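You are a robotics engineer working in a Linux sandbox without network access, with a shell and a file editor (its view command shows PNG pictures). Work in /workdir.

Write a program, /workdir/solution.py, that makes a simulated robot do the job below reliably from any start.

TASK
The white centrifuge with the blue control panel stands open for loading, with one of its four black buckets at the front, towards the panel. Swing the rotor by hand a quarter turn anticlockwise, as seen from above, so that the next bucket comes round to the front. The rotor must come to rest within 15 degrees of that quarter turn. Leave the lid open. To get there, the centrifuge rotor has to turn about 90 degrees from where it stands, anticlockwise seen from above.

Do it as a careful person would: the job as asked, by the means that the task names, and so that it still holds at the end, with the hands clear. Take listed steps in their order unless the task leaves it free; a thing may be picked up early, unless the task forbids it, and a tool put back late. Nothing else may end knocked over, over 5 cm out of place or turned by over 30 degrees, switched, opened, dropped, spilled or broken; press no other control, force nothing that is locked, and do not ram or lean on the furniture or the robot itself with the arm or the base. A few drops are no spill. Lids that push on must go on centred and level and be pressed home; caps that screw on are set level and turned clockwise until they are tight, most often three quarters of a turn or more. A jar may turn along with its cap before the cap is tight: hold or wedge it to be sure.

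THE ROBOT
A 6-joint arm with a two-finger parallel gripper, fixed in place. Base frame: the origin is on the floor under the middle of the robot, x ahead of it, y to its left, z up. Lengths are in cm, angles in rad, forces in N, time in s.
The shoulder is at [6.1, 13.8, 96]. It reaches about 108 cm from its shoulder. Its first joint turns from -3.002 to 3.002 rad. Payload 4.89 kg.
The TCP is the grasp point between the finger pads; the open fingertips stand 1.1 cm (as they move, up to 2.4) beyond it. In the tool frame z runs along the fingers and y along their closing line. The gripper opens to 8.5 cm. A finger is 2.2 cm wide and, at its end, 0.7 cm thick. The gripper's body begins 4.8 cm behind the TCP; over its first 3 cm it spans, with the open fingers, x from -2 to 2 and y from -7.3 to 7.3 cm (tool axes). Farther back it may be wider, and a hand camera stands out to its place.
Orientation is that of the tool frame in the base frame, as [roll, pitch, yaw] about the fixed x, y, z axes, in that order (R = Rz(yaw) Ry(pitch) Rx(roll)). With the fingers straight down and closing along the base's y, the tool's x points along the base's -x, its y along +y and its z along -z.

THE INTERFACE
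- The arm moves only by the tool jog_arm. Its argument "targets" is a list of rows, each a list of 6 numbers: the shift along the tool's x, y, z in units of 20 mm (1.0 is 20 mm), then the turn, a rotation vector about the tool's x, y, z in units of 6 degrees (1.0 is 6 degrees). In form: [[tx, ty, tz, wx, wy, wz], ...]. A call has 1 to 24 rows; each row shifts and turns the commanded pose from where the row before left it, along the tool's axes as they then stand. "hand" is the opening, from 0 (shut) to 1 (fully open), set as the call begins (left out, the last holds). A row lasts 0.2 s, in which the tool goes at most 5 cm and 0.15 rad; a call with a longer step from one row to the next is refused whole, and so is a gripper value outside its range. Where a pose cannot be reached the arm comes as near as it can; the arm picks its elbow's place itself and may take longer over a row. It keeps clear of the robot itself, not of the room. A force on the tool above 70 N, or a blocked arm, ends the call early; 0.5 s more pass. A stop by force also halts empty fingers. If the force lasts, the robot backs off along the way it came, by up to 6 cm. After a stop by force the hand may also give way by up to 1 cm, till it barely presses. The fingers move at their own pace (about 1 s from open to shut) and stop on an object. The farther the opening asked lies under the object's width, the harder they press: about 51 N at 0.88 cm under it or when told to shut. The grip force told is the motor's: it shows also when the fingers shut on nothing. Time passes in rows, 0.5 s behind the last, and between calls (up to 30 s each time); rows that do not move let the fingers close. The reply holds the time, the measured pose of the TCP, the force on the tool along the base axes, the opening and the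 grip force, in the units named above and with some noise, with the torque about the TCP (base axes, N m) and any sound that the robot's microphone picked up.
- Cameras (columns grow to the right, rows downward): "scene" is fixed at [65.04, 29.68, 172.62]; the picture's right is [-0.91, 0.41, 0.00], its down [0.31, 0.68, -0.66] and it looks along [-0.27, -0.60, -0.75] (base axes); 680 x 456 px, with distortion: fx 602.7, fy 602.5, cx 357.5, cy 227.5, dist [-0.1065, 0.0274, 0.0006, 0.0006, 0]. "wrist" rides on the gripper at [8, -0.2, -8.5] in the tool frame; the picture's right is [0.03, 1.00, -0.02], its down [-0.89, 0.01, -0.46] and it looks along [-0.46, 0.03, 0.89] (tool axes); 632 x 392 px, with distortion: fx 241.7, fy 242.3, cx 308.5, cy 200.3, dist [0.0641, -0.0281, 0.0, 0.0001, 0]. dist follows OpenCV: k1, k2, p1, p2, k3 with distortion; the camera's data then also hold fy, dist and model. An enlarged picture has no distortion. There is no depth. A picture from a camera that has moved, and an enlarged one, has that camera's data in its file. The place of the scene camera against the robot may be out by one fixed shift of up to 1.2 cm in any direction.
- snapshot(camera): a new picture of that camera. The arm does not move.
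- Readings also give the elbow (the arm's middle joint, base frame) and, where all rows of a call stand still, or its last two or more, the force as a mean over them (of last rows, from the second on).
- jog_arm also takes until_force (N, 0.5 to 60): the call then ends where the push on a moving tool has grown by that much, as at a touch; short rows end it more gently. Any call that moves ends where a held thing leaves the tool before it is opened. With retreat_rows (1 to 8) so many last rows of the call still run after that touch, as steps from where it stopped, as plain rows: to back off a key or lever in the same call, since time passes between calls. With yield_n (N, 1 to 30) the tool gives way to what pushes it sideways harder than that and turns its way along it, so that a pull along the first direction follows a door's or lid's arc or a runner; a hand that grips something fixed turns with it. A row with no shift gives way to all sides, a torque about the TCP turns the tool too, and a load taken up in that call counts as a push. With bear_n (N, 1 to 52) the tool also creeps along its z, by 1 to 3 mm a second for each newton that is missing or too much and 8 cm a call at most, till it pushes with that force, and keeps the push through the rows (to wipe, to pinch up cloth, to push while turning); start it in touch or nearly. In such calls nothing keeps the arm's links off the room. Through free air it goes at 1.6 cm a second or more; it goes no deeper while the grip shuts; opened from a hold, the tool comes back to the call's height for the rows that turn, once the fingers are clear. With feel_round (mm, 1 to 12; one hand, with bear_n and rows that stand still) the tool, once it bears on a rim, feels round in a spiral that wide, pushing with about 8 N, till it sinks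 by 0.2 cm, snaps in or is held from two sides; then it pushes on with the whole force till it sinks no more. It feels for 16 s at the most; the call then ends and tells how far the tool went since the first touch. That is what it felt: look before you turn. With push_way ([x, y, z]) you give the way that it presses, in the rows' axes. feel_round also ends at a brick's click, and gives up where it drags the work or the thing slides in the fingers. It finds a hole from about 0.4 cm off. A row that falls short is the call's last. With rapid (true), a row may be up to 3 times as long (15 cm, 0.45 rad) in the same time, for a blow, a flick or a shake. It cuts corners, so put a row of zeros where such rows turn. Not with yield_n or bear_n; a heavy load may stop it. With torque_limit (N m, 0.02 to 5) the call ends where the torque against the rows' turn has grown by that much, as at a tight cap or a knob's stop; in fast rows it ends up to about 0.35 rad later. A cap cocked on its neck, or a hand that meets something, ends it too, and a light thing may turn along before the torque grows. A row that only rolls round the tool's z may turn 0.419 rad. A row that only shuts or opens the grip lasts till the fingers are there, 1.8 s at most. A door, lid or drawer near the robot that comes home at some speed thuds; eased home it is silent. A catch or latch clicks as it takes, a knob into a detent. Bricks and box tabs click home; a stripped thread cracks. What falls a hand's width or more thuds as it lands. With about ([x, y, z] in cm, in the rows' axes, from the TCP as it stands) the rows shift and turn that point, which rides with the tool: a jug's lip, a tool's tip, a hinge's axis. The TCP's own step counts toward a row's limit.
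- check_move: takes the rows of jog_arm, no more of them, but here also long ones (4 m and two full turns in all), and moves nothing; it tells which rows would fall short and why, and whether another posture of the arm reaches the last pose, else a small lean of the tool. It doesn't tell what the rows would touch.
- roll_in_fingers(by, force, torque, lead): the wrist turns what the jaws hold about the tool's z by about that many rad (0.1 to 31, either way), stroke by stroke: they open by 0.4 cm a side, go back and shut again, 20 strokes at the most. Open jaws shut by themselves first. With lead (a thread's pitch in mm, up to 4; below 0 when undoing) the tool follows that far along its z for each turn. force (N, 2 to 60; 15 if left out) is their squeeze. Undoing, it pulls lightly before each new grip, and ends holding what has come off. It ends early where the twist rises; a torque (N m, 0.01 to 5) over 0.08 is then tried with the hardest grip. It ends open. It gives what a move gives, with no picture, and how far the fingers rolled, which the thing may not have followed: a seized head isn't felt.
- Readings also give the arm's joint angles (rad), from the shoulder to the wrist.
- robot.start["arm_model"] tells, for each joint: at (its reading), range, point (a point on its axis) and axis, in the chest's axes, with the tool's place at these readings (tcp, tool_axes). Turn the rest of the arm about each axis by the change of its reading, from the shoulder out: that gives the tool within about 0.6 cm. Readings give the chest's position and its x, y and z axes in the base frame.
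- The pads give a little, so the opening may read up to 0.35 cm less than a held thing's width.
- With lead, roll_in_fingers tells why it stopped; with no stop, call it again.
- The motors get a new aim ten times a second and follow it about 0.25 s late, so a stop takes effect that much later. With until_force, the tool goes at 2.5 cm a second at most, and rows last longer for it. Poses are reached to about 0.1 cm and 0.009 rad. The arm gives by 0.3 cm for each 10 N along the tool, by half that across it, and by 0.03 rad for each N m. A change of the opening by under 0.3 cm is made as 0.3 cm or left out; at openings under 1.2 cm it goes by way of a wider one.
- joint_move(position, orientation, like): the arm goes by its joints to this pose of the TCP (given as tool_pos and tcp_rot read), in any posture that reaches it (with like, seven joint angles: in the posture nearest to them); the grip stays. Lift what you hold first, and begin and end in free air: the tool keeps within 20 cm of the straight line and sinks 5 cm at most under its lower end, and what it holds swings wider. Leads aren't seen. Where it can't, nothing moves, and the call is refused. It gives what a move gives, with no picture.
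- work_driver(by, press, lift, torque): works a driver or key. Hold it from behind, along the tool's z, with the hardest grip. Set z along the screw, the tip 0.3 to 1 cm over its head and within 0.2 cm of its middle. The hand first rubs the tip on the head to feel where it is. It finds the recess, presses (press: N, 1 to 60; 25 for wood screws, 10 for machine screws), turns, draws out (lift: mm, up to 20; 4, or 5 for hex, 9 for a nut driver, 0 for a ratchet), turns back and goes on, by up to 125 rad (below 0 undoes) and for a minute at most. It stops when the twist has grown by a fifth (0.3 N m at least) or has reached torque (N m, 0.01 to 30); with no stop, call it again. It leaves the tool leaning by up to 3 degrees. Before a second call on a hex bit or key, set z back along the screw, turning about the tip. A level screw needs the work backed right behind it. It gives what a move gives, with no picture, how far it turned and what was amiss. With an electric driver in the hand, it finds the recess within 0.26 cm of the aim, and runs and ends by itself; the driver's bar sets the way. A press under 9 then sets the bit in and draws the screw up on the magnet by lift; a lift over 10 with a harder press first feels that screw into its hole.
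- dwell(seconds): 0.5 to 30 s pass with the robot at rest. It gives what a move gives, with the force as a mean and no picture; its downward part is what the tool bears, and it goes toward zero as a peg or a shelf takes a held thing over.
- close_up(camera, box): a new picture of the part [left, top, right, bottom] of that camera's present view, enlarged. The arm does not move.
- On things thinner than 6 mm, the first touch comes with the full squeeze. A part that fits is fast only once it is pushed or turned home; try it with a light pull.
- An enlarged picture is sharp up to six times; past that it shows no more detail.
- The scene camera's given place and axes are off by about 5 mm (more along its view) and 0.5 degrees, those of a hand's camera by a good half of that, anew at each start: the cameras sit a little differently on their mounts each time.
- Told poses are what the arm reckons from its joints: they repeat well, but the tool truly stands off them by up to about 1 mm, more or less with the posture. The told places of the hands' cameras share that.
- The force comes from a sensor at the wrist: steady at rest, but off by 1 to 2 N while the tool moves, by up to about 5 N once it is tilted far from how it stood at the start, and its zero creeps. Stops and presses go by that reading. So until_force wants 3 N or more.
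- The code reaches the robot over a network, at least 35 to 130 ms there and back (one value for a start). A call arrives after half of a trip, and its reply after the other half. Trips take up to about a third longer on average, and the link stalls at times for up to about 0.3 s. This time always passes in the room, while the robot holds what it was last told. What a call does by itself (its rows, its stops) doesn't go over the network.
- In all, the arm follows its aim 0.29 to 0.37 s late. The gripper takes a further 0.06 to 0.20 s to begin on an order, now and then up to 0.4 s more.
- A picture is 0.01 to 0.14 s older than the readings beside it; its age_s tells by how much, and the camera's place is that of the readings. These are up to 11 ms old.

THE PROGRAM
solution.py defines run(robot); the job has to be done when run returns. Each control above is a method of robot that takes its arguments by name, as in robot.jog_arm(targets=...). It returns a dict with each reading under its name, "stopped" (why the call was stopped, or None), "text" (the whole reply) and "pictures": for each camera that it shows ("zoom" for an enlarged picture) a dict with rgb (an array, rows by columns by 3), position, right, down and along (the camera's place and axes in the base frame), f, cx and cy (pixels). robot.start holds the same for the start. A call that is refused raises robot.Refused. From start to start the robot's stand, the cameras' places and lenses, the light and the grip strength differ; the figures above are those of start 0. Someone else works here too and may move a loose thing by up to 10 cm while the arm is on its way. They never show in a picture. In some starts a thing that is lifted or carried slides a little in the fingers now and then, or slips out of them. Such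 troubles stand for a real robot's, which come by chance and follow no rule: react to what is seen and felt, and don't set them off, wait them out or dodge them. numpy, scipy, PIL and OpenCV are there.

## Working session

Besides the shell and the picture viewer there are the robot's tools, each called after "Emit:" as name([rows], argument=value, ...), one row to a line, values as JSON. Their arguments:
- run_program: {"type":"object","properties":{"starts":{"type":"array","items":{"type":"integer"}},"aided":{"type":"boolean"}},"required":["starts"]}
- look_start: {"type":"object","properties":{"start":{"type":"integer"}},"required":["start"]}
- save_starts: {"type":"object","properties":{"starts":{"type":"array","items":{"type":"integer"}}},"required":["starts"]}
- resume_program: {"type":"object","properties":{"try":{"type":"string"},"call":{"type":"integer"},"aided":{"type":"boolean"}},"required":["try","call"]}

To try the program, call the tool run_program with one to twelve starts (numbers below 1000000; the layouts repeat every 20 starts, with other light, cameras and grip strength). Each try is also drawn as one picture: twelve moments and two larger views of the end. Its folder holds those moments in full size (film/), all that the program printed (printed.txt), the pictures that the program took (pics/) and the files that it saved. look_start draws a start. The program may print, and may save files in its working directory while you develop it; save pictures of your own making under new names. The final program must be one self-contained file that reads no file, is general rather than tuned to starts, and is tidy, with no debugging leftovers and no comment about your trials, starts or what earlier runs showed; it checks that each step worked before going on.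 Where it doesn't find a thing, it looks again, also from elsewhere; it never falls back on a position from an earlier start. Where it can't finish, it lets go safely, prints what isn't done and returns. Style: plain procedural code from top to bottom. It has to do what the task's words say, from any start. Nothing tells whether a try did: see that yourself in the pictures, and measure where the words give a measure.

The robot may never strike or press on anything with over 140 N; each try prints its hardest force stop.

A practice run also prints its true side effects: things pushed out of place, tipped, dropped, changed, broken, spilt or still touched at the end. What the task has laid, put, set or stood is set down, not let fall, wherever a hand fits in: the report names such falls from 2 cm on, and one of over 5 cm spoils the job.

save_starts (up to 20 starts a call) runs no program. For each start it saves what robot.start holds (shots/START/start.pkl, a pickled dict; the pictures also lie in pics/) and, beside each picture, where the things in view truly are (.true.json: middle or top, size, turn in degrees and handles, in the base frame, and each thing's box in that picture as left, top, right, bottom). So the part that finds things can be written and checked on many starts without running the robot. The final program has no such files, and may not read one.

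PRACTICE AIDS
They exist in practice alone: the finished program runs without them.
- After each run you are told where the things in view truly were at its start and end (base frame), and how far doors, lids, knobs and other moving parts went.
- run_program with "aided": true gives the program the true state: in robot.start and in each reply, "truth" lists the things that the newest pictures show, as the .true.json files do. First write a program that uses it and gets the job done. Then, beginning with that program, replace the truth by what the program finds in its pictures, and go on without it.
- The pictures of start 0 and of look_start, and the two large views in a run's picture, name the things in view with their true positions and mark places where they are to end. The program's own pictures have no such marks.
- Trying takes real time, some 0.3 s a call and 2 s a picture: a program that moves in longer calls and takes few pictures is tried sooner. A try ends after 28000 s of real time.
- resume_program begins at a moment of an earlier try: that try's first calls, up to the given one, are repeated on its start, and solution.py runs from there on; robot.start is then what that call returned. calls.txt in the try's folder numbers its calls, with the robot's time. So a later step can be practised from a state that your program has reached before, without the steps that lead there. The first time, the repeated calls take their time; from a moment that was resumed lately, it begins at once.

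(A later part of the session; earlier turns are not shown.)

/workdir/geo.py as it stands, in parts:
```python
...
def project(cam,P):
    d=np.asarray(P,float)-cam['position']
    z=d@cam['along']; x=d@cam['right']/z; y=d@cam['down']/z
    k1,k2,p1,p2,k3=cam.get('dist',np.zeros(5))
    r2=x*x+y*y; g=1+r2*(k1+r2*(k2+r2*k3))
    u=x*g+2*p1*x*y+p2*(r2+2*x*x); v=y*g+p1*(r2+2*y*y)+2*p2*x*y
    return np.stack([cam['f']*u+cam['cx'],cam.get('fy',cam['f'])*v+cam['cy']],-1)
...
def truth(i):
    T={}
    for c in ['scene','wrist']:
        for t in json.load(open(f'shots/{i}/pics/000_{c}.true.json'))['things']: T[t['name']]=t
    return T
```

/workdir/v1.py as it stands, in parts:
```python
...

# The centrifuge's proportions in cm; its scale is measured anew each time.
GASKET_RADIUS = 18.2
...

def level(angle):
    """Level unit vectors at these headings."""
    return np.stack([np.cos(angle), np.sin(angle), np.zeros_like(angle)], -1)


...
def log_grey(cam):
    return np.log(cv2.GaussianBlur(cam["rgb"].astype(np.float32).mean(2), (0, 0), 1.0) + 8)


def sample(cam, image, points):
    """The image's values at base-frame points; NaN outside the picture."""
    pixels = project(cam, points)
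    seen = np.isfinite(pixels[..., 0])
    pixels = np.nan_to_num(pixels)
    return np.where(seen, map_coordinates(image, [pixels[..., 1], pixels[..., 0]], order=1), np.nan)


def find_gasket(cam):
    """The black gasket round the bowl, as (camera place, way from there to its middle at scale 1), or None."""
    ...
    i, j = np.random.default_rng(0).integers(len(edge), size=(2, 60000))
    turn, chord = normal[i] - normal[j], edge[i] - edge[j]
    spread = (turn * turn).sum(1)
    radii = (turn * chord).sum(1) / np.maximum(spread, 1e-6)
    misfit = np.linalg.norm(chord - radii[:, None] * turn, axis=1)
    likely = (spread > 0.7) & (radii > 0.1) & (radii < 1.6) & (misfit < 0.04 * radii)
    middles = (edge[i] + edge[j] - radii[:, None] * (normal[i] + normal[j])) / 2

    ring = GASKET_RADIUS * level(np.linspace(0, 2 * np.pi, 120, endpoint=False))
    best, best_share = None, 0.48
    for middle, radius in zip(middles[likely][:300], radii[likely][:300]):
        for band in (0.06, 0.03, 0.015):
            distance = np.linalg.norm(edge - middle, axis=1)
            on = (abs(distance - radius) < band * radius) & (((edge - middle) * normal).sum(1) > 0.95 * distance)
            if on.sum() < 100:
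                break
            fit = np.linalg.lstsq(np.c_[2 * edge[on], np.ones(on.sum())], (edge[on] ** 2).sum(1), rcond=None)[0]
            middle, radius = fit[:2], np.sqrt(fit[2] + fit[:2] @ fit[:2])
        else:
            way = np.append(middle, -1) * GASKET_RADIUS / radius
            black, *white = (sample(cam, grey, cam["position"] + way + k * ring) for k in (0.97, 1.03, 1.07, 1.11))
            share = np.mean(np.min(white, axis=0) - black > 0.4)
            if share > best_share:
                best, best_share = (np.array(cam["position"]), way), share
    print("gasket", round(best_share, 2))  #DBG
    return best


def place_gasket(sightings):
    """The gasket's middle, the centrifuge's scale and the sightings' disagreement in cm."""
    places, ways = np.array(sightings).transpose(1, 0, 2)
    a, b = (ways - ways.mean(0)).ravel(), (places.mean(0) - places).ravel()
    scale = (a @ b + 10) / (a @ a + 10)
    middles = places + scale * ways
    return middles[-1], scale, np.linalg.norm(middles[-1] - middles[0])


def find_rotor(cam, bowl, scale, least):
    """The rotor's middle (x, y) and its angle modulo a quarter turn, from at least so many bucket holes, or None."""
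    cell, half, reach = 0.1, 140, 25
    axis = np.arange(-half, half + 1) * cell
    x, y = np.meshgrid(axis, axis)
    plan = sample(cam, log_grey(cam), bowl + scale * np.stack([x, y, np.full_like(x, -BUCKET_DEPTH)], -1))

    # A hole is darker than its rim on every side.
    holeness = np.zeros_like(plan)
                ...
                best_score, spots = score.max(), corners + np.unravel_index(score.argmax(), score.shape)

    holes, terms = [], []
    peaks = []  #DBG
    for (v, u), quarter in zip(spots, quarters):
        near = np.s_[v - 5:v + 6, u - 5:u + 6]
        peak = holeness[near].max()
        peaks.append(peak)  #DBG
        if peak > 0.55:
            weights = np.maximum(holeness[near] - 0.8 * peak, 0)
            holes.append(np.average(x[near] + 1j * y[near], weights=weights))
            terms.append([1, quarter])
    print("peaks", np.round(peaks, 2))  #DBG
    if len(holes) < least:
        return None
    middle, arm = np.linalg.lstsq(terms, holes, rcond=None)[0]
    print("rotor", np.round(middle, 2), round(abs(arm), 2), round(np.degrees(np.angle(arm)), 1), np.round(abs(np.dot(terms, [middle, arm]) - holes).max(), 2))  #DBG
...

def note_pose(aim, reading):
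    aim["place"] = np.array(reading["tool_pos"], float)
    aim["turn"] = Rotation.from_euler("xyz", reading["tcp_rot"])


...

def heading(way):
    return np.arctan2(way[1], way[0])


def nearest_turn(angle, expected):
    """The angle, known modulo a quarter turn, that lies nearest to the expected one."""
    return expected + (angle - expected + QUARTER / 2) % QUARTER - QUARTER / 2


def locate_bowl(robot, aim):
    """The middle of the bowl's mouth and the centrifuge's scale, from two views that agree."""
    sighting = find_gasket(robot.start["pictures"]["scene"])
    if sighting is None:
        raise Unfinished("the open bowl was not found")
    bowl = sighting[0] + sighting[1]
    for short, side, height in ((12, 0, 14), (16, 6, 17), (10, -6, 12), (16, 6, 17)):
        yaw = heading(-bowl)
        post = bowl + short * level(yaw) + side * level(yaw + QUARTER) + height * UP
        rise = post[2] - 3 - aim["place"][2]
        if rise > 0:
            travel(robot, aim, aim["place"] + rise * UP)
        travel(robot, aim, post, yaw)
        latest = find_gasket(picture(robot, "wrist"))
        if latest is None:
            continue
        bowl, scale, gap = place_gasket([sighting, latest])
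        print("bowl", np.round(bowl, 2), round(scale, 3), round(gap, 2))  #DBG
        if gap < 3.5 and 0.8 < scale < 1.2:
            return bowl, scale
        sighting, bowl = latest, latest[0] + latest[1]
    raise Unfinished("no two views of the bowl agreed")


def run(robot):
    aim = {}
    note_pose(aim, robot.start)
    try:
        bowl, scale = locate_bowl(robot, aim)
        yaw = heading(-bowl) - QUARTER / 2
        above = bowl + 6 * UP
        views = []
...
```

View /workdir/runs/015_start17/film.png

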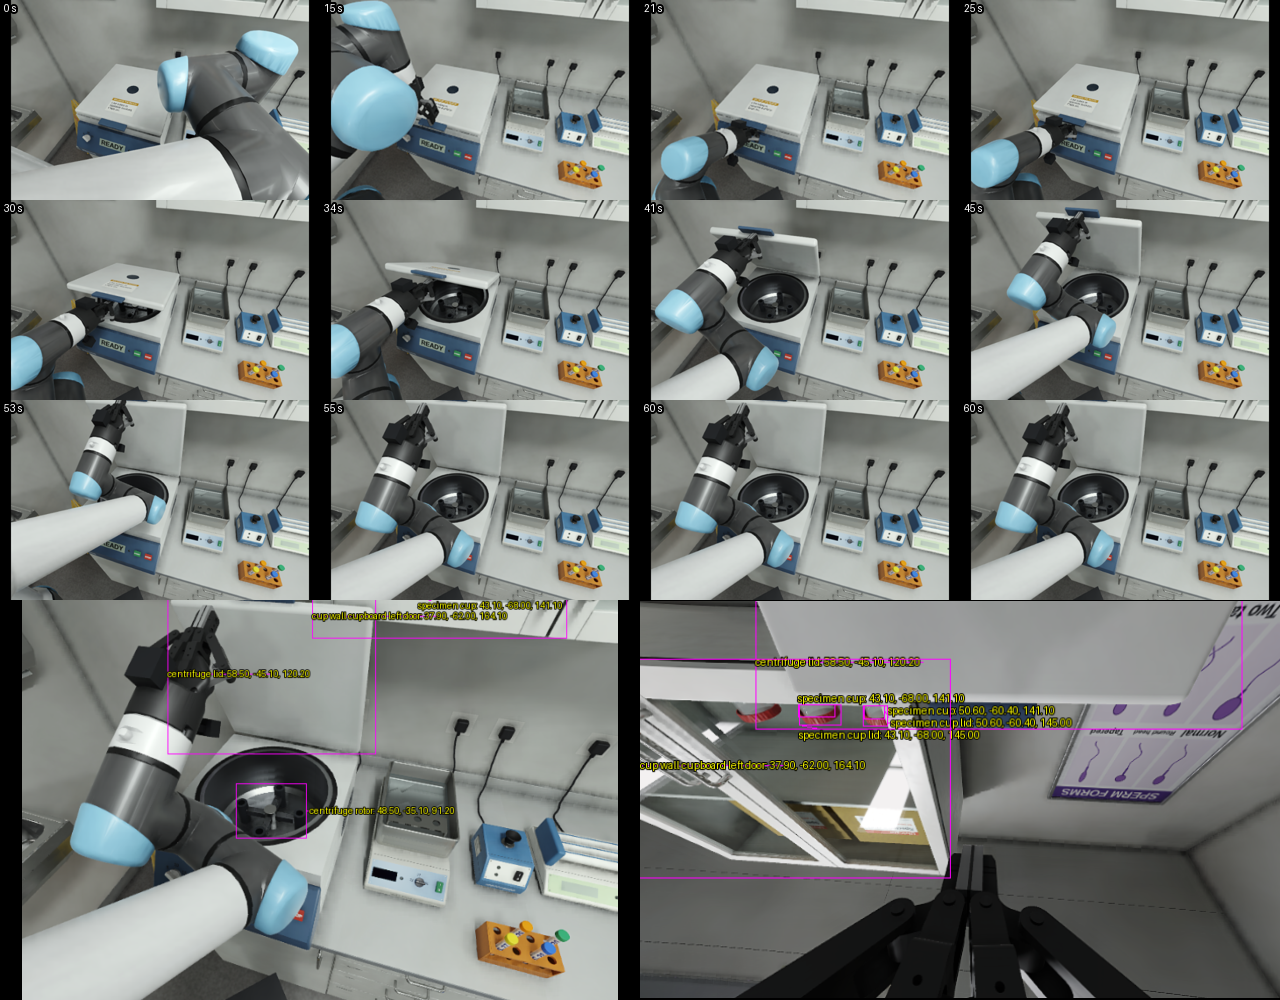

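```bash
cd /workdir; python3 - <<'E'
s=open('v1.py').read()
head=s[:s.index('def note_pose')]
a=head.index("# The centrifuge's proportions"); b=head.index('def level(')
head=head[:a]+'''# The centrifuge's proportions in cm at scale 1; its place and scale are measured.
GASKET_RADIUS = 18.2
BUCKET_CIRCLE = 8.6  # from the rotor's axis to a bucket's
BUCKET_DEPTH = 7.8  # from the gasket down to the buckets' tops
HOLE_RADIUS = 0.97
HUB_DEPTH = 8.0  # from the gasket down to the hub's top
HUB_WIDTH = 3.5
HUB_HEIGHT = 1.3  # above the rotor's arms

# The gripper, in cm.
FULL_OPENING = 8.5
CLEAR_OPENING = 6.2  # wide of the hub, yet well inside the buckets
TIP_LENGTH = 2.4  # from the TCP to the tips of shut fingers

UP = np.array([0.0, 0.0, 1.0])
QUARTER = np.pi / 2
TOLERANCE = np.radians(6)


class Unfinished(Exception):
    """The job cannot go on."""


'''+head[b:]
a=head.index('def place_gasket'); b=head.index('def find_rotor')
head=head[:a]+head[b:]
head=head.replace('if peak > 0.55','if peak > 0.75')
body='''def heading(way):
    return np.arctan2(way[1], way[0])


def picture(robot, camera):
    return robot.snapshot(camera=camera)["pictures"][camera]


def note_pose(arm, reading):
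    arm["place"] = np.array(reading["tool_pos"], float)
    arm["turn"] = Rotation.from_euler("xyz", reading["tcp_rot"])


def move(robot, arm, place, yaw=None, lean=0.0, step=3.5, swing=0.13, **options):
    """Goes straight to a place and tells whether it got there; arm keeps the commanded pose.

    yaw is the side on which the hand camera stands; lean tips the fingers from straight down the other way.
    """
    turn = arm["turn"] if yaw is None else Rotation.from_euler("xyz", [np.pi, lean, yaw])
    shift, twist = place - arm["place"], (arm["turn"].inv() * turn).as_rotvec()
    count = int(np.ceil(max(np.linalg.norm(shift) / step, np.linalg.norm(twist) / swing, 1)))
    rows = []
    for i in range(count):
        axes = arm["turn"] * Rotation.from_rotvec(twist * i / count)
        rows.append(np.r_[axes.inv().apply(shift / count) / 2, np.degrees(twist / count) / 6].tolist())
    for first in range(0, count, 24):
        reading = robot.jog_arm(targets=rows[first:first + 24], **options)
        print("  move", np.round(place, 2), reading["tool_pos"], round(np.degrees(reading["tcp_rot"][2]), 1), reading["contact_force"], reading["moment"][2], reading["grip_width"], (reading["stopped"] or "")[:18], "out of reach" in reading["text"])  #DBG
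        if reading["stopped"] or "out of reach" in reading["text"]:
            note_pose(arm, reading)
            if reading["stopped"] and "until_force" not in options:
                raise Unfinished(f"the arm met resistance ({reading['stopped']})")
            return False
    arm.update(place=np.array(place), turn=turn)
    return True


def set_opening(robot, width):
    return robot.jog_arm(targets=[[0.0] * 6] * 2, hand=float(width / FULL_OPENING))


def rise(robot, arm, height):
    """Goes straight up to at least this height and tells whether it got there."""
    gap = height - arm["place"][2]
    return gap < 0.2 or move(robot, arm, arm["place"] + gap * UP, step=2.5)


def let_go(robot, arm):
    """Frees the hub and lifts the hand out of the bowl."""
    if arm["place"][2] < arm["clear"] - 1:
        set_opening(robot, CLEAR_OPENING)
        if not rise(robot, arm, arm["clear"]):
            raise Unfinished("the hand could not leave the bowl")


def search_bowl(robot, arm):
    """A first sighting of the gasket; if the start shows none, the raised hand looks about."""
    sighting = find_gasket(robot.start["pictures"]["scene"])
    if sighting:
        return sighting
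    rise(robot, arm, arm["place"][2] + 10)
    post = arm["place"]
    for aside in (0.0, 1.4, -1.4):
        gaze = heading(post) + aside
        move(robot, arm, post + 8 * level(gaze) + 2 * UP, gaze + np.pi, lean=0.4)
        sighting = find_gasket(picture(robot, "wrist")) or find_gasket(picture(robot, "scene"))
        move(robot, arm, post, heading(-post))
        if sighting:
            return sighting
    raise Unfinished("no open centrifuge bowl is in sight; its lid may be shut")


def locate_bowl(robot, arm, sightings):
    """The middle of the bowl's mouth and the centrifuge's scale, from two views that agree."""
    for back, aside, height in ((12, 0, 14), (19, 9, 18), (12, -7, 14), (24, 0, 20), (6, 6, 15)):
        old_place, old_way = sightings[-1]
        guess = old_place + old_way
        yaw = heading(-guess)
        post = guess + back * level(yaw) + aside * level(yaw - QUARTER) + height * UP

        # The hand rises before it crosses; beside the robot's own mast it has to edge away first.
        for _ in range(4):
            if rise(robot, arm, post[2] - 3):
                break
            move(robot, arm, arm["place"] + 5 * level(heading(post - arm["place"])), until_force=10)
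        else:
            raise Unfinished("the hand could not rise above the centrifuge")
        move(robot, arm, post, yaw, hand=1.0)

        sighting = find_gasket(picture(robot, "wrist")) or find_gasket(picture(robot, "scene"))
        if not sighting:
            continue
        sightings.append(sighting)
        place, way = sighting
        baseline, parallax = old_place - place, way - old_way
        if np.linalg.norm(baseline) < 8:
            continue
        scale = baseline @ parallax / (parallax @ parallax)
        print("bowl", np.round(place + scale * way, 2), round(scale, 3), round(np.linalg.norm(baseline - scale * parallax), 2))  #DBG
        if 0.8 < scale < 1.2 and np.linalg.norm(baseline - scale * parallax) < 1 + 0.04 * np.linalg.norm(baseline):
            return place + scale * way, scale
    raise Unfinished("no two views of the bowl agreed")


def look_at_rotor(robot, rotor, least):
    """Brings the rotor's turn up to date from a new picture; gives its middle (x, y), or None if it is not seen."""
    seen = find_rotor(picture(robot, "wrist"), rotor["mouth"], rotor["scale"], least)
    if not seen:
        return None
    middle, angle = seen
    surplus = angle - rotor.setdefault("zero", angle) - rotor["turned"]
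    rotor["turned"] += (surplus + QUARTER / 2) % QUARTER - QUARTER / 2
    return middle


def centre_on_rotor(robot, arm, rotor):
    """Finds the rotor's axis from two looks a quarter turn apart, which cancels the hand camera's offset."""
    middles = []
    for side in (QUARTER / 2, -QUARTER / 2):
        if not move(robot, arm, np.append(rotor["mouth"][:2], arm["clear"]), heading(-rotor["mouth"]) + side):
            return False
        middle = look_at_rotor(robot, rotor, 3)
        if middle is None:
            return False
        middles.append(complex(*middle))
    axis = (middles[0] - 1j * middles[1]) / (1 - 1j)
    rotor["mouth"][:2] = axis.real, axis.imag
    print("axis", np.round(rotor["mouth"], 2), round(abs(middles[0] - middles[1]), 2))  #DBG
    return abs(middles[0] - middles[1]) < 2.5


def grip_hub(robot, arm, rotor):
    """Feels the hub's top with shut fingers, then takes the hub above the arms; tells whether it is held."""
    scale = rotor["scale"]
    touch = rotor["mouth"] + (TIP_LENGTH - HUB_DEPTH * scale) * UP
    set_opening(robot, 0)
    if not move(robot, arm, touch + 4 * UP, step=1, until_force=8):
        return False
    if move(robot, arm, touch - 3 * UP, step=0.3, until_force=4):
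        return False
    print("touch", round(arm["place"][2] - touch[2], 2))  #DBG
    rotor["mouth"][2] += arm["place"][2] - touch[2]
    touch[2] = arm["place"][2]

    move(robot, arm, touch + 0.7 * UP)
    set_opening(robot, CLEAR_OPENING)
    if not move(robot, arm, touch - 0.75 * HUB_HEIGHT * scale * UP, step=0.4, until_force=6):
        return False
    reading = set_opening(robot, HUB_WIDTH * scale - 0.4)
    print("grip", reading["grip_width"], round(HUB_WIDTH * scale, 2), reading["finger_force"], reading["contact_force"])  #DBG
    return reading["finger_force"] > 8 and abs(reading["grip_width"] - HUB_WIDTH * scale) < 0.7


def turn_hub(robot, arm, rotor):
    """Rolls the wrist in strokes short enough that a picture after each tells how far the rotor followed."""
    yaw = heading(arm["turn"].apply([1, 0, 0]))
    for _ in range(4):
        stroke = np.clip(QUARTER - rotor["turned"], -0.56, 0.56)
        if abs(stroke) < TOLERANCE / 2:
            return
        yaw += stroke
        if not move(robot, arm, arm["place"], yaw, swing=0.07, torque_limit=0.8):
            raise Unfinished("the wrist could not turn any farther")
        rotor["turned"] += stroke
        if look_at_rotor(robot, rotor, 2) is None:
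            return


def run(robot):
    arm, rotor = {"clear": 0.0}, {"turned": 0.0}
    note_pose(arm, robot.start)
    try:
        sightings = [search_bowl(robot, arm)]
        for _ in range(4):
            rotor["mouth"], rotor["scale"] = locate_bowl(robot, arm, sightings)
            arm["clear"] = rotor["mouth"][2] + 6
            if not centre_on_rotor(robot, arm, rotor):
                continue
            if abs(rotor["turned"] - QUARTER) > TOLERANCE and grip_hub(robot, arm, rotor):
                turn_hub(robot, arm, rotor)
            let_go(robot, arm)
            if look_at_rotor(robot, rotor, 3) is not None and abs(rotor["turned"] - QUARTER) <= TOLERANCE:
                break
        else:
            raise Unfinished("a quarter turn could not be made and confirmed")
        move(robot, arm, arm["place"] + 14 * level(heading(-rotor["mouth"])) + 8 * UP)
        print(f"Done: the rotor stands {np.degrees(rotor['turned']):.0f} degrees farther anticlockwise.")
    except (Unfinished, robot.Refused) as reason:
        print(f"Not done: {reason}. The rotor has turned {np.degrees(rotor['turned']):.0f} of 90 degrees.")
        try:
            let_go(robot, arm)
        except (Unfinished, robot.Refused) as trouble:
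            print(f"The hand is not clear: {trouble}.")
'''
open('dev.py','w').write(head+body)
E
cat > mk.sh <<'E'
#!/bin/bash
# dev: debug lines go to a file; final: they are stripped
if [ "$1" = final ]; then grep -v '#DBG' dev.py > solution.py
else sed -E '/#DBG/ s/print\((.*)\)  #DBG/print(\1, file=open("dbg.txt","a"))/' dev.py > solution.py; fi
python3 -c "import ast;ast.parse(open('solution.py').read())"
E
chmod +x mk.sh; ./mk.sh
cat > t2.py <<'E'
from geo import truth
import numpy as np,pickle,os,io,contextlib
import dev
ids=sorted(map(int,os.listdir('shots'))); lay={}
for i in ids:
    T=truth(i)
    if 'centrifuge rotor' in T and 'centrifuge' in T: lay[tuple(T['centrifuge rotor']['pivot'])]=T['centrifuge']
out=[]
for i in ids:
    d=pickle.load(open(f'shots/{i}/start.pkl','rb')); T=truth(i)
    b=io.StringIO()
    with contextlib.redirect_stdout(b): g=dev.find_gasket(d['pictures']['scene'])
    if not g: print(i,'none'); continue
    p=T['centrifuge rotor']['pivot']; C=lay[tuple(p)]; c=np.array([p[0],p[1],C['foot_top_z'][1]]); s=C['size'][0]/38.1*16.9/18.2
    out.append((i,float(b.getvalue().split()[1]),np.linalg.norm(g[0]+s*g[1]-c),(g[0]+g[1]-c)[2]))
o=np.array(out); print(o.min(0),o.max(0)); print(o[np.argsort(o[:,1])[:8]].round(2))
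E
python3 t2.py
```

```text
17 none
37 none
77 none
117 none
[ 0.          0.58        0.18882784 -4.05044594] [97.          1.          9.61435169  4.32552417]
[[61.    0.58  1.07 -1.85]
 [ 7.    0.62  0.9   2.14]
 [16.    0.62  1.54  3.07]
 [52.    0.64  1.51  3.54]
 [40.    0.66  1.52  2.31]
 [48.    0.68  1.03  2.82]
 [51.    0.68  0.51  2.45]
 [24.    0.7   0.94 -1.  ]]
```

Emit:
run_program(starts=[23,62,49,37])

```text
start 23: the program ran to its end; ended at 49 s after 28 calls; force stops 0; side effects: none; picture: runs/016_start23/film.png
truly, at the start (base frame, cm): centrifuge rotor middle [54.9, -40.8, 105.7], turned to -0.0 degrees (shut 0.0, open 360.0); water bath heat dial middle [5.2, -60.8, 101.0], turned to -0.0 degrees (shut 0.0, open 170.0); centrifuge stop key middle [24.7, -30.9, 107.7], slid to -0.0 (shut 0.0, open 0.3); water bath power switch middle [1.2, -64.2, 100.7], turned to -11.0 degrees (shut -11.0, open 11.0); water bath middle [19.1, -73.1, 103.0], turned -141.0 degrees
truly, at the end (base frame, cm): centrifuge rotor middle [54.9, -40.8, 105.7], turned to 90.8 degrees (shut 0.0, open 360.0); centrifuge middle [52.2, -37.3, 106.2], turned -141.0 degrees; centrifuge start key middle [28.8, -27.6, 107.7], slid to -0.0 (shut 0.0, open 0.3); centrifuge stop key middle [24.7, -30.9, 107.7], slid to -0.0 (shut 0.0, open 0.3); centrifuge time dial middle [49.3, -10.5, 108.0], turned to 0.0 degrees (shut 0.0, open 120.0); centrifuge lid middle [68.7, -57.9, 139.1], turned to 88.0 degrees (shut 0.0, open 88.0)
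truly, parts that move: centrifuge rotor turns from 0 (shut) to 360 (open) degrees: -0 at the start, -0 to 90.8 on the way, 90.8 at the end; water bath heat dial turns from 0 (shut) to 170 (open) degrees: -0 at the start, -0 to -0 on the way, -0 at the end; centrifuge stop key slides from 0 (shut) to 3 (open) mm: -0 at the start, -0 to -0 on the way, -0 at the end; water bath power switch turns from -11 (shut) to 11 (open) degrees: -11 at the start, -11 to -11 on the way, -11 at the end; centrifuge lid turns from 0 (shut) to 88 (open) degrees: 88 at the start, 88 to 88 on the way, 88 at the end; centrifuge time dial turns from 0 (shut) to 120 (open) degrees: 0 at the start, 0 to 0 on the way, 0 at the end; centrifuge start key slides from 0 (shut) to 3 (open) mm: -0 at the start, -0 to -0 on the way, -0 at the end
Done: the rotor stands 91 degrees farther anticlockwise.

start 62: the program ran to its end; ended at 49 s after 30 calls; force stops 0; side effects: none; picture: runs/016_start62/film.png
truly, at the start (base frame, cm): centrifuge rotor middle [50.7, -48.8, 105.8], turned to -0.0 degrees (shut 0.0, open 360.0); centrifuge stop key middle [19.3, -42.3, 107.8], slid to -0.0 (shut 0.0, open 0.3); centrifuge start key middle [23.0, -38.5, 107.8], slid to -0.0 (shut 0.0, open 0.3); water bath heat dial middle [3.2, -74.5, 101.0], turned to -0.0 degrees (shut 0.0, open 170.0); water bath power switch middle [-0.4, -78.4, 100.7], turned to -11.0 degrees (shut -11.0, open 11.0)
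truly, at the end (base frame, cm): centrifuge rotor middle [50.7, -48.8, 105.8], turned to 90.1 degrees (shut 0.0, open 360.0); centrifuge middle [47.5, -45.6, 106.3], turned -135.0 degrees; centrifuge start key middle [23.0, -38.5, 107.8], slid to -0.0 (shut 0.0, open 0.3); centrifuge time dial middle [41.6, -19.1, 108.1], turned to 0.0 degrees (shut 0.0, open 120.0); centrifuge stop key middle [19.3, -42.3, 107.8], slid to -0.0 (shut 0.0, open 0.3); centrifuge lid middle [66.5, -64.3, 139.5], turned to 88.0 degrees (shut 0.0, open 88.0)
truly, parts that move: centrifuge rotor turns from 0 (shut) to 360 (open) degrees: -0 at the start, -0 to 90.1 on the way, 90.1 at the end; centrifuge stop key slides from 0 (shut) to 3 (open) mm: -0 at the start, -0 to -0 on the way, -0 at the end; centrifuge start key slides from 0 (shut) to 3 (open) mm: -0 at the start, -0 to -0 on the way, -0 at the end; water bath heat dial turns from 0 (shut) to 170 (open) degrees: -0 at the start, -0 to -0 on the way, -0 at the end; water bath power switch turns from -11 (shut) to 11 (open) degrees: -11 at the start, -11 to -11 on the way, -11 at the end; centrifuge time dial turns from 0 (shut) to 120 (open) degrees: 0 at the start, 0 to 0 on the way, 0 at the end; centrifuge lid turns from 0 (shut) to 88 (open) degrees: 88 at the start, 88 to 88 on the way, 88 at the end
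Done: the rotor stands 90 degrees farther anticlockwise.

start 49: the program ran to its end; ended at 40 s after 24 calls; force stops 0; side effects: none; picture: runs/016_start49/film.png
truly, at the start (base frame, cm): centrifuge rotor middle [55.5, -37.8, 95.6], turned to -0.0 degrees (shut 0.0, open 360.0); water bath heat dial middle [10.6, -56.7, 91.3], turned to -0.0 degrees (shut 0.0, open 170.0); water bath power switch middle [7.0, -59.8, 91.0], turned to -11.0 degrees (shut -11.0, open 11.0); tube cap middle [-10.3, -60.7, 97.1], turned -140.0 degrees; tube cap middle [-10.7, -65.5, 97.1], turned -140.0 degrees; sample tube middle [-10.3, -60.7, 91.8], turned -140.0 degrees; centrifuge stop key middle [28.0, -29.2, 97.4], slid to -0.0 (shut 0.0, open 0.2); water bath middle [23.4, -67.6, 93.2], turned -140.0 degrees; sample tube middle [-10.7, -65.5, 91.8], turned -140.0 degrees; tube cap middle [-15.6, -65.1, 97.1], turned -140.0 degrees; centrifuge start key middle [31.6, -26.1, 97.4], slid to -0.0 (shut 0.0, open 0.2); sample tube middle [-15.6, -65.1, 91.8], turned -140.0 degrees; tube cap middle [-16.1, -69.9, 97.1], turned -140.0 degrees; orange tube rack middle [-13.2, -65.3, 88.9], turned -140.0 degrees; vortex cup middle [3.1, -83.3, 96.9], slid to -0.0 (shut 0.0, open 0.4); vortex mixer power switch middle [-3.9, -78.7, 92.5], turned to -11.0 degrees (shut -11.0, open 11.0)
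truly, at the end (base frame, cm): centrifuge rotor middle [55.5, -37.8, 95.6], turned to 90.6 degrees (shut 0.0, open 360.0); centrifuge start key middle [31.6, -26.1, 97.4], slid to -0.0 (shut 0.0, open 0.2); centrifuge middle [53.0, -34.7, 96.0], turned -140.0 degrees; centrifuge stop key middle [28.0, -29.2, 97.4], slid to -0.0 (shut 0.0, open 0.2); centrifuge time dial middle [50.0, -10.3, 97.7], turned to 0.0 degrees (shut 0.0, open 120.0); centrifuge lid middle [68.3, -53.1, 126.0], turned to 88.0 degrees (shut 0.0, open 88.0)
truly, parts that move: centrifuge rotor turns from 0 (shut) to 360 (open) degrees: -0 at the start, -0 to 90.6 on the way, 90.6 at the end; water bath heat dial turns from 0 (shut) to 170 (open) degrees: -0 at the start, -0 to -0 on the way, -0 at the end; water bath power switch turns from -11 (shut) to 11 (open) degrees: -11 at the start, -11 to -11 on the way, -11 at the end; centrifuge stop key slides from 0 (shut) to 2 (open) mm: -0 at the start, -0 to -0 on the way, -0 at the end; centrifuge start key slides from 0 (shut) to 2 (open) mm: -0 at the start, -0 to -0 on the way, -0 at the end; vortex cup slides from 0 (shut) to 4 (open) mm: -0 at the start, -0 to -0 on the way, -0 at the end; vortex mixer power switch turns from -11 (shut) to 11 (open) degrees: -11 at the start, -11 to -11 on the way, -11 at the end; centrifuge lid turns from 0 (shut) to 88 (open) degrees: 88 at the start, 88 to 88 on the way, 88 at the end
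Done: the rotor stands 91 degrees farther anticlockwise.

start 37: the program ran to its end; ended at 19 s after 13 calls; force stops 0; side effects: none; picture: runs/016_start37/film.png
truly, at the start (base frame, cm): centrifuge time dial middle [48.8, -18.3, 93.2], turned to 0.0 degrees (shut 0.0, open 120.0); centrifuge lid middle [58.6, -43.7, 103.1], turned to -0.0 degrees (shut 0.0, open 88.0); centrifuge middle [55.7, -41.3, 91.6], turned -130.0 degrees; centrifuge start key middle [33.7, -36.6, 92.9], slid to -0.0 (shut 0.0, open 0.2); centrifuge stop key middle [30.7, -40.2, 92.9], slid to -0.0 (shut 0.0, open 0.2)
truly, at the end (base frame, cm): centrifuge time dial middle [48.8, -18.3, 93.2], turned to 0.0 degrees (shut 0.0, open 120.0); centrifuge lid middle [58.6, -43.7, 103.1], turned to -0.0 degrees (shut 0.0, open 88.0)
truly, parts that move: centrifuge time dial turns from 0 (shut) to 120 (open) degrees: 0 at the start, 0 to 0 on the way, 0 at the end; centrifuge lid turns from 0 (shut) to 88 (open) degrees: -0 at the start, -0 to -0 on the way, -0 at the end; centrifuge start key slides from 0 (shut) to 2 (open) mm: -0 at the start, -0 to -0 on the way, -0 at the end; centrifuge stop key slides from 0 (shut) to 2 (open) mm: -0 at the start, -0 to -0 on the way, -0 at the end
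Not done: no open centrifuge bowl is in sight; its lid may be shut. The rotor has turned 0 of 90 degrees.
```

```bash
cd /workdir; cat runs/016_start62/dbg.txt; grep -v move runs/016_start23/dbg.txt | head -8; cat runs/016_start37/dbg.txt; sed -i 's/^o=np.array(out).*/o=np.array(out); print(o[np.argsort(-o[:,2])[:5]].round(2)); print(o[np.argsort(o[:,1])[:4]].round(2))/' t2.py; python3 t2.py
```

```text
gasket 1.0
  move [  4.41 -45.54 132.02] [4.4, -45.57, 121.17] -179.9 [0.0, 0.1, -0.3] -0.01 8.51  True
  move [  9.38 -45.08 121.17] [9.33, -45.06, 121.17] -179.9 [-0.2, -0.1, 0.1] 0.0 8.51  False
  move [  9.38 -45.08 132.02] [9.33, -45.05, 123.79] -179.9 [0.2, 0.1, -0.2] -0.02 8.51  True
  move [ 14.31 -44.57 123.79] [14.37, -44.57, 123.87] -179.9 [-0.2, 0.0, 0.0] 0.04 8.51  False
  move [ 14.31 -44.57 132.02] [14.38, -44.59, 126.92] -179.9 [0.1, 0.2, -0.5] 0.0 8.51  True
  move [ 19.36 -44.1  126.92] [19.39, -44.02, 127.0] -179.9 [-0.2, 0.2, 0.0] -0.01 8.51  False
  move [ 19.36 -44.1  132.02] [19.35, -44.0, 132.06] -179.9 [0.2, 0.0, -0.1] 0.0 8.51  False
  move [ 39.27 -42.13 135.02] [39.29, -42.04, 135.07] 132.9 [-0.4, 0.0, 0.0] -0.01 8.51  False
gasket 0.86
bowl [ 50.84 -48.84 116.99] 1.068 1.39
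  move [ 50.84 -48.84 122.99] [50.88, -48.78, 123.03] -178.6 [0.0, 0.2, 0.5] -0.01 8.51  False
peaks [1. 1. 1. 1.]
rotor (-0.04-0j) 8.74 45.3 0.02
  move [ 50.84 -48.84 122.99] [50.89, -48.78, 123.02] 91.1 [-0.1, 0.1, 0.5] 0.01 8.51  False
peaks [1. 1. 1. 1.]
rotor (-0.11-0j) 8.75 45.4 0.04
axis [ 50.75 -48.8  116.99] 0.07
  move [ 50.75 -48.8  114.85] [50.8, -48.76, 114.83] 91.1 [0.2, 0.3, 0.9] 0.02 0.0  False
  move [ 50.75 -48.8  107.85] [50.83, -48.77, 111.59] 91.1 [-0.1, -0.1, 1.4] 0.0 0.0 stopped in row 14: False
touch 0.74
  move [ 50.75 -48.8  112.29] [50.72, -48.81, 112.23] 91.1 [-0.1, -0.1, -0.2] 0.0 0.0  False
  move [ 50.75 -48.8  110.55] [50.71, -48.8, 110.49] 91.1 [-0.4, 0.2, 0.6] 0.0 6.19  False
grip 3.8 3.74 34.3 [2.3, -1.0, 0.3]
  move [ 50.75 -48.8  110.55] [50.76, -48.8, 110.48] 123.2 [4.3, 2.3, 1.1] 0.02 3.8  False
peaks [1.   1.   0.33 0.31]
rotor (-0.08+0.15j) 8.52 77.4 0.0
  move [ 50.75 -48.8  110.55] [50.79, -48.79, 110.49] 155.6 [3.4, -0.3, 0.3] -0.01 3.8  False
peaks [0.3  1.   1.   0.22]
rotor (-0.15+0.08j) 8.5 19.7 0.0
  move [ 50.75 -48.8  110.55] [50.79, -48.79, 110.47] -178.9 [3.4, 1.9, 3.6] 0.0 3.8  False
peaks [0.17 1.   1.   0.36]
rotor (-0.17+0.01j) 8.51 45.3 0.0
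  move [ 50.75 -48.8  122.99] [50.67, -48.75, 122.97] -178.8 [-0.1, 0.0, -0.2] 0.0 6.16  False
peaks [1. 1. 1. 1.]
rotor (-0.22-0.02j) 8.45 45.4 0.01
  move [ 40.66 -39.1  130.99] [40.44, -39.08, 130.88] -178.9 [0.3, -0.1, 0.2] -0.01 6.16  False
gasket 1.0
gasket 0.88
bowl [ 54.69 -40.56 117.81] 1.044 0.8
peaks [1. 1. 1. 1.]
rotor (0.08-0.22j) 8.63 38.8 0.02
peaks [1. 1. 1. 1.]
rotor (0.28-0.12j) 8.63 38.8 0.02
axis [ 54.93 -40.84 117.81] 0.23
gasket 0.48
  move [ 55.58  -7.22 119.96] [55.64, -7.19, 119.96] 180.0 [-0.3, 0.2, -0.8] 0.0 8.51  False
  move [ 63.51  -8.25 121.96] [63.49, -8.25, 122.01] 172.7 [2.2, -0.3, -1.0] 0.0 8.51  False
gasket 0.48
gasket 0.48
  move [ 55.58  -7.22 119.96] [55.57, -7.24, 119.98] 172.5 [0.1, 0.1, -0.1] 0.0 8.51  False
  move [ 57.94   0.42 121.96] [57.89, 0.39, 122.04] -107.0 [-0.4, -2.0, 0.3] 0.0 8.51  False
gasket 0.48
gasket 0.48
  move [ 55.58  -7.22 119.96] [55.59, -7.19, 119.92] 172.7 [-0.2, 0.0, 0.3] -0.01 8.51  False
  move [ 55.91 -15.21 121.96] [55.93, -15.23, 121.98] 92.5 [0.1, 1.4, -1.1] 0.0 8.51  False
gasket 0.48
gasket 0.48
  move [ 55.58  -7.22 119.96] [55.58, -7.21, 119.93] 172.6 [-0.1, -0.5, -0.2] -0.01 8.51  False
17 none
37 none
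77 none
117 none
[[75.    0.71  9.61 -3.23]
 [ 6.    1.    2.39 -0.63]
 [47.    1.    2.05  4.22]
 [ 4.    1.    2.03  0.27]
 [15.    0.86  1.67  3.6 ]]
[[61.    0.58  1.07 -1.85]
 [ 7.    0.62  0.9   2.14]
 [16.    0.62  1.54  3.07]
 [52.    0.64  1.51  3.54]]
```

View /workdir/runs/016_start62/film.png

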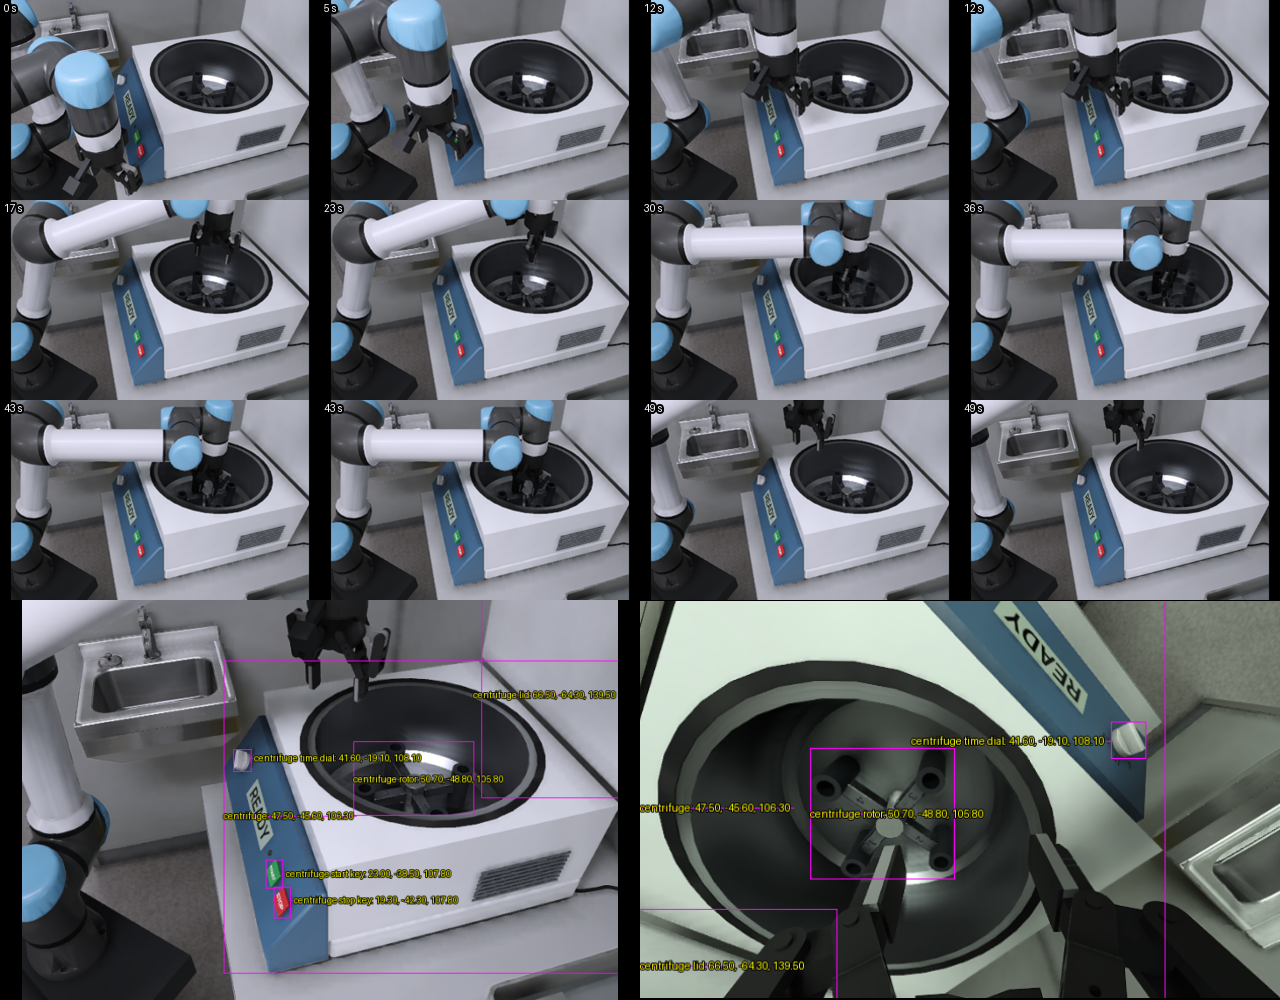

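```bash
cd /workdir; cat > t3.py <<'E'
from geo import truth,rect
import numpy as np,pickle,cv2,dev
from PIL import Image
ims=[]
for i,s,top in ((75,1.155,120.1),(10,1.121,115.9)):
    d=pickle.load(open(f'shots/{i}/start.pkl','rb')); cam=d['pictures']['scene']
    g=dev.find_gasket(cam)
    im=cam['rgb'].copy()
    for p in dev.project(cam,g[0]+g[1]+18.2*dev.level(np.linspace(0,6.28,60))):
        if np.isfinite(p[0]): cv2.circle(im,(int(p[0]),int(p[1])),1,(255,0,0),-1)
    ims.append(im)
    ring=18.2*dev.level(np.linspace(0,6.28,120)); G=dev.log_grey(cam)
    for k in np.arange(0.84,1.36,0.03): print(round(k,2),np.round(np.exp(np.nanpercentile(dev.sample(cam,G,g[0]+g[1]+k*ring),[10,50,90]))-8))
Image.fromarray(np.hstack(ims)).save('pics/sheet.png')
E
python3 t3.py
```

```text
gasket 0.71
0.84 [  8.  28. 145.]
0.87 [  8.  26. 168.]
0.9 [  7.  24. 186.]
0.93 [  7.  25. 173.]
0.96 [  8.  25. 154.]
0.99 [ 11.  35. 172.]
1.02 [ 20. 131. 251.]
1.05 [137. 223. 255.]
1.08 [109. 179. 231.]
1.11 [ 45.  83. 124.]
1.14 [42. 60. 89.]
1.17 [ 56. 147. 201.]
1.2 [175. 208. 240.]
1.23 [168. 228. 241.]
1.26 [164. 229. 242.]
1.29 [155. 220. 242.]
1.32 [117. 203. 241.]
1.35 [105. 185. 242.]
gasket 0.77
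0.84 [ 4. 13. 30.]
0.87 [ 24.  32. 106.]
0.9 [ 43.  81. 211.]
0.93 [ 30.  69. 154.]
0.96 [16. 22. 45.]
0.99 [19. 26. 45.]
1.02 [ 88. 129. 163.]
1.05 [101. 139. 166.]
1.08 [100. 140. 167.]
1.11 [101. 135. 169.]
1.14 [ 75. 120. 170.]
1.17 [ 76. 134. 174.]
1.2 [ 72. 122. 177.]
1.23 [ 75. 105. 177.]
1.26 [ 72. 103. 177.]
1.29 [ 68.  99. 175.]
1.32 [ 64. 104. 171.]
1.35 [ 64. 104. 169.]
```

View /workdir/pics/sheet.png

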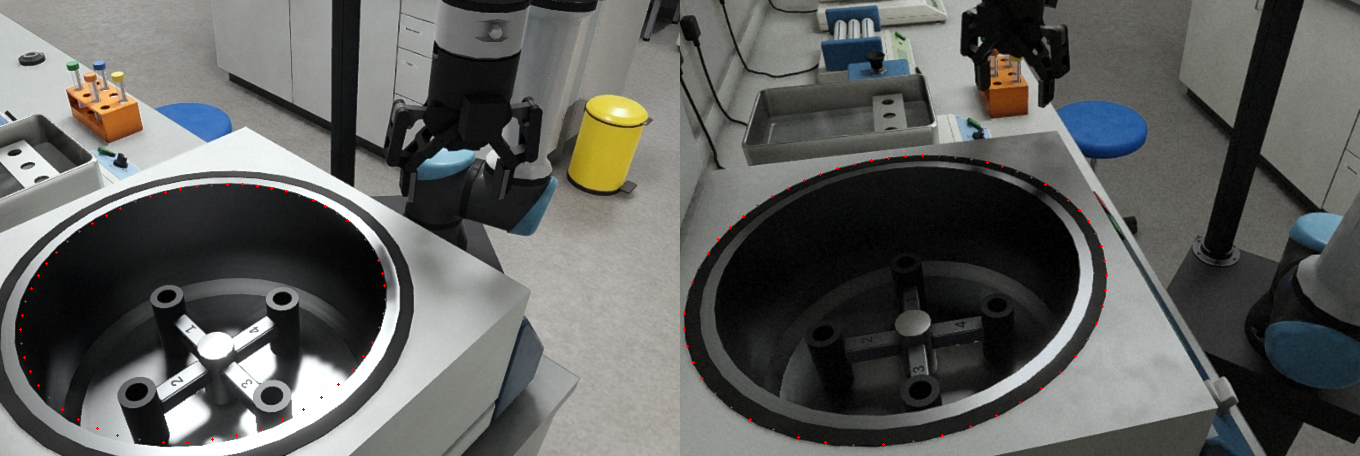

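```bash
cd /workdir; python3 - <<'E'
s=open('dev.py').read()
old=s[s.index('            black, *white ='):s.index('            if share > best_share')]
new='''            black, *white = (sample(cam, grey, cam["position"] + way + k * ring) for k in (0.97, 1.04, 1.08, 1.12))
            dullest = np.min(white, axis=0)
            share = np.mean((dullest > black + 0.4) & (dullest > bright - 0.9) & (np.ptp(white, axis=0) < 0.25))
'''
s=s.replace(old,new)
s=s.replace('''    ring = GASKET_RADIUS * level(np.linspace(0, 2 * np.pi, 120, endpoint=False))
    best, best_share = None, 0.48
''','''    # Unlike the rings inside the bowl, it has the even white top all round it.
    ring = GASKET_RADIUS * level(np.linspace(0, 2 * np.pi, 120, endpoint=False))
    bright = np.percentile(grey, 90)
    best, best_share = None, 0.42
''')
s=s.replace('''        for _ in range(4):
            if rise(''','''        for _ in range(7):
            if rise(''')
open('dev.py','w').write(s)
E
cat > t4.py <<'E'
from geo import truth
import numpy as np,pickle,os
src=''.join(l for l in open('dev.py') if '#DBG' not in l).replace('            if share > best_share','            ALL.append((share,way))\n            if share > best_share')
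G={'ALL':[]}; exec(src,G)
ids=sorted(map(int,os.listdir('shots'))); lay={}
for i in ids:
    T=truth(i)
    if 'centrifuge rotor' in T and 'centrifuge' in T: lay[tuple(T['centrifuge rotor']['pivot'])]=T['centrifuge']
for cn in ('scene','wrist'):
  out=[]
  for i in ids:
    d=pickle.load(open(f'shots/{i}/start.pkl','rb')); T=truth(i); cam=d['pictures'][cn]
    G['ALL'].clear(); G['find_gasket'](cam)
    if 'centrifuge rotor' in T:
        p=T['centrifuge rotor']['pivot']; C=lay[tuple(p)]; c=np.array([p[0],p[1],C['foot_top_z'][1]]); s=C['size'][0]/38.1*16.9/18.2
    else: c=np.zeros(3); s=1
    e=[(sh,np.linalg.norm(cam['position']+s*w-c)) for sh,w in G['ALL']]
    out.append((i,max([0]+[a for a,b in e if b<3.5]),max([0]+[a for a,b in e if b>=3.5])))
  o=np.array(out); print(cn,'lowest true',o[np.argsort(o[:,1])[:12]].round(2).tolist()); print('highest false',o[np.argsort(-o[:,2])[:6]].round(2).tolist())
E
python3 t4.py
```

```text
scene lowest true [[17.0, 0.0, 0.22], [37.0, 0.0, 0.18], [117.0, 0.0, 0.2], [77.0, 0.0, 0.18], [75.0, 0.52, 0.36], [61.0, 0.52, 0.38], [16.0, 0.55, 0.38], [7.0, 0.56, 0.35], [52.0, 0.56, 0.31], [40.0, 0.57, 0.35], [72.0, 0.57, 0.36], [24.0, 0.58, 0.49]]
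highest false [[24.0, 0.58, 0.49], [45.0, 0.85, 0.47], [41.0, 0.94, 0.47], [47.0, 1.0, 0.44], [1.0, 0.86, 0.42], [44.0, 0.95, 0.42]]
wrist lowest true [[0.0, 0.0, 0.15], [2.0, 0.0, 0.23], [4.0, 0.0, 0.23], [8.0, 0.0, 0.17], [10.0, 0.0, 0.12], [15.0, 0.0, 0.16], [23.0, 0.0, 0.14], [17.0, 0.0, 0.21], [24.0, 0.0, 0.19], [22.0, 0.0, 0.2], [30.0, 0.0, 0.2], [47.0, 0.0, 0.18]]
highest false [[5.0, 0.43, 0.35], [64.0, 0.32, 0.33], [68.0, 0.18, 0.32], [29.0, 0.36, 0.32], [6.0, 0.38, 0.29], [25.0, 0.42, 0.28]]
```

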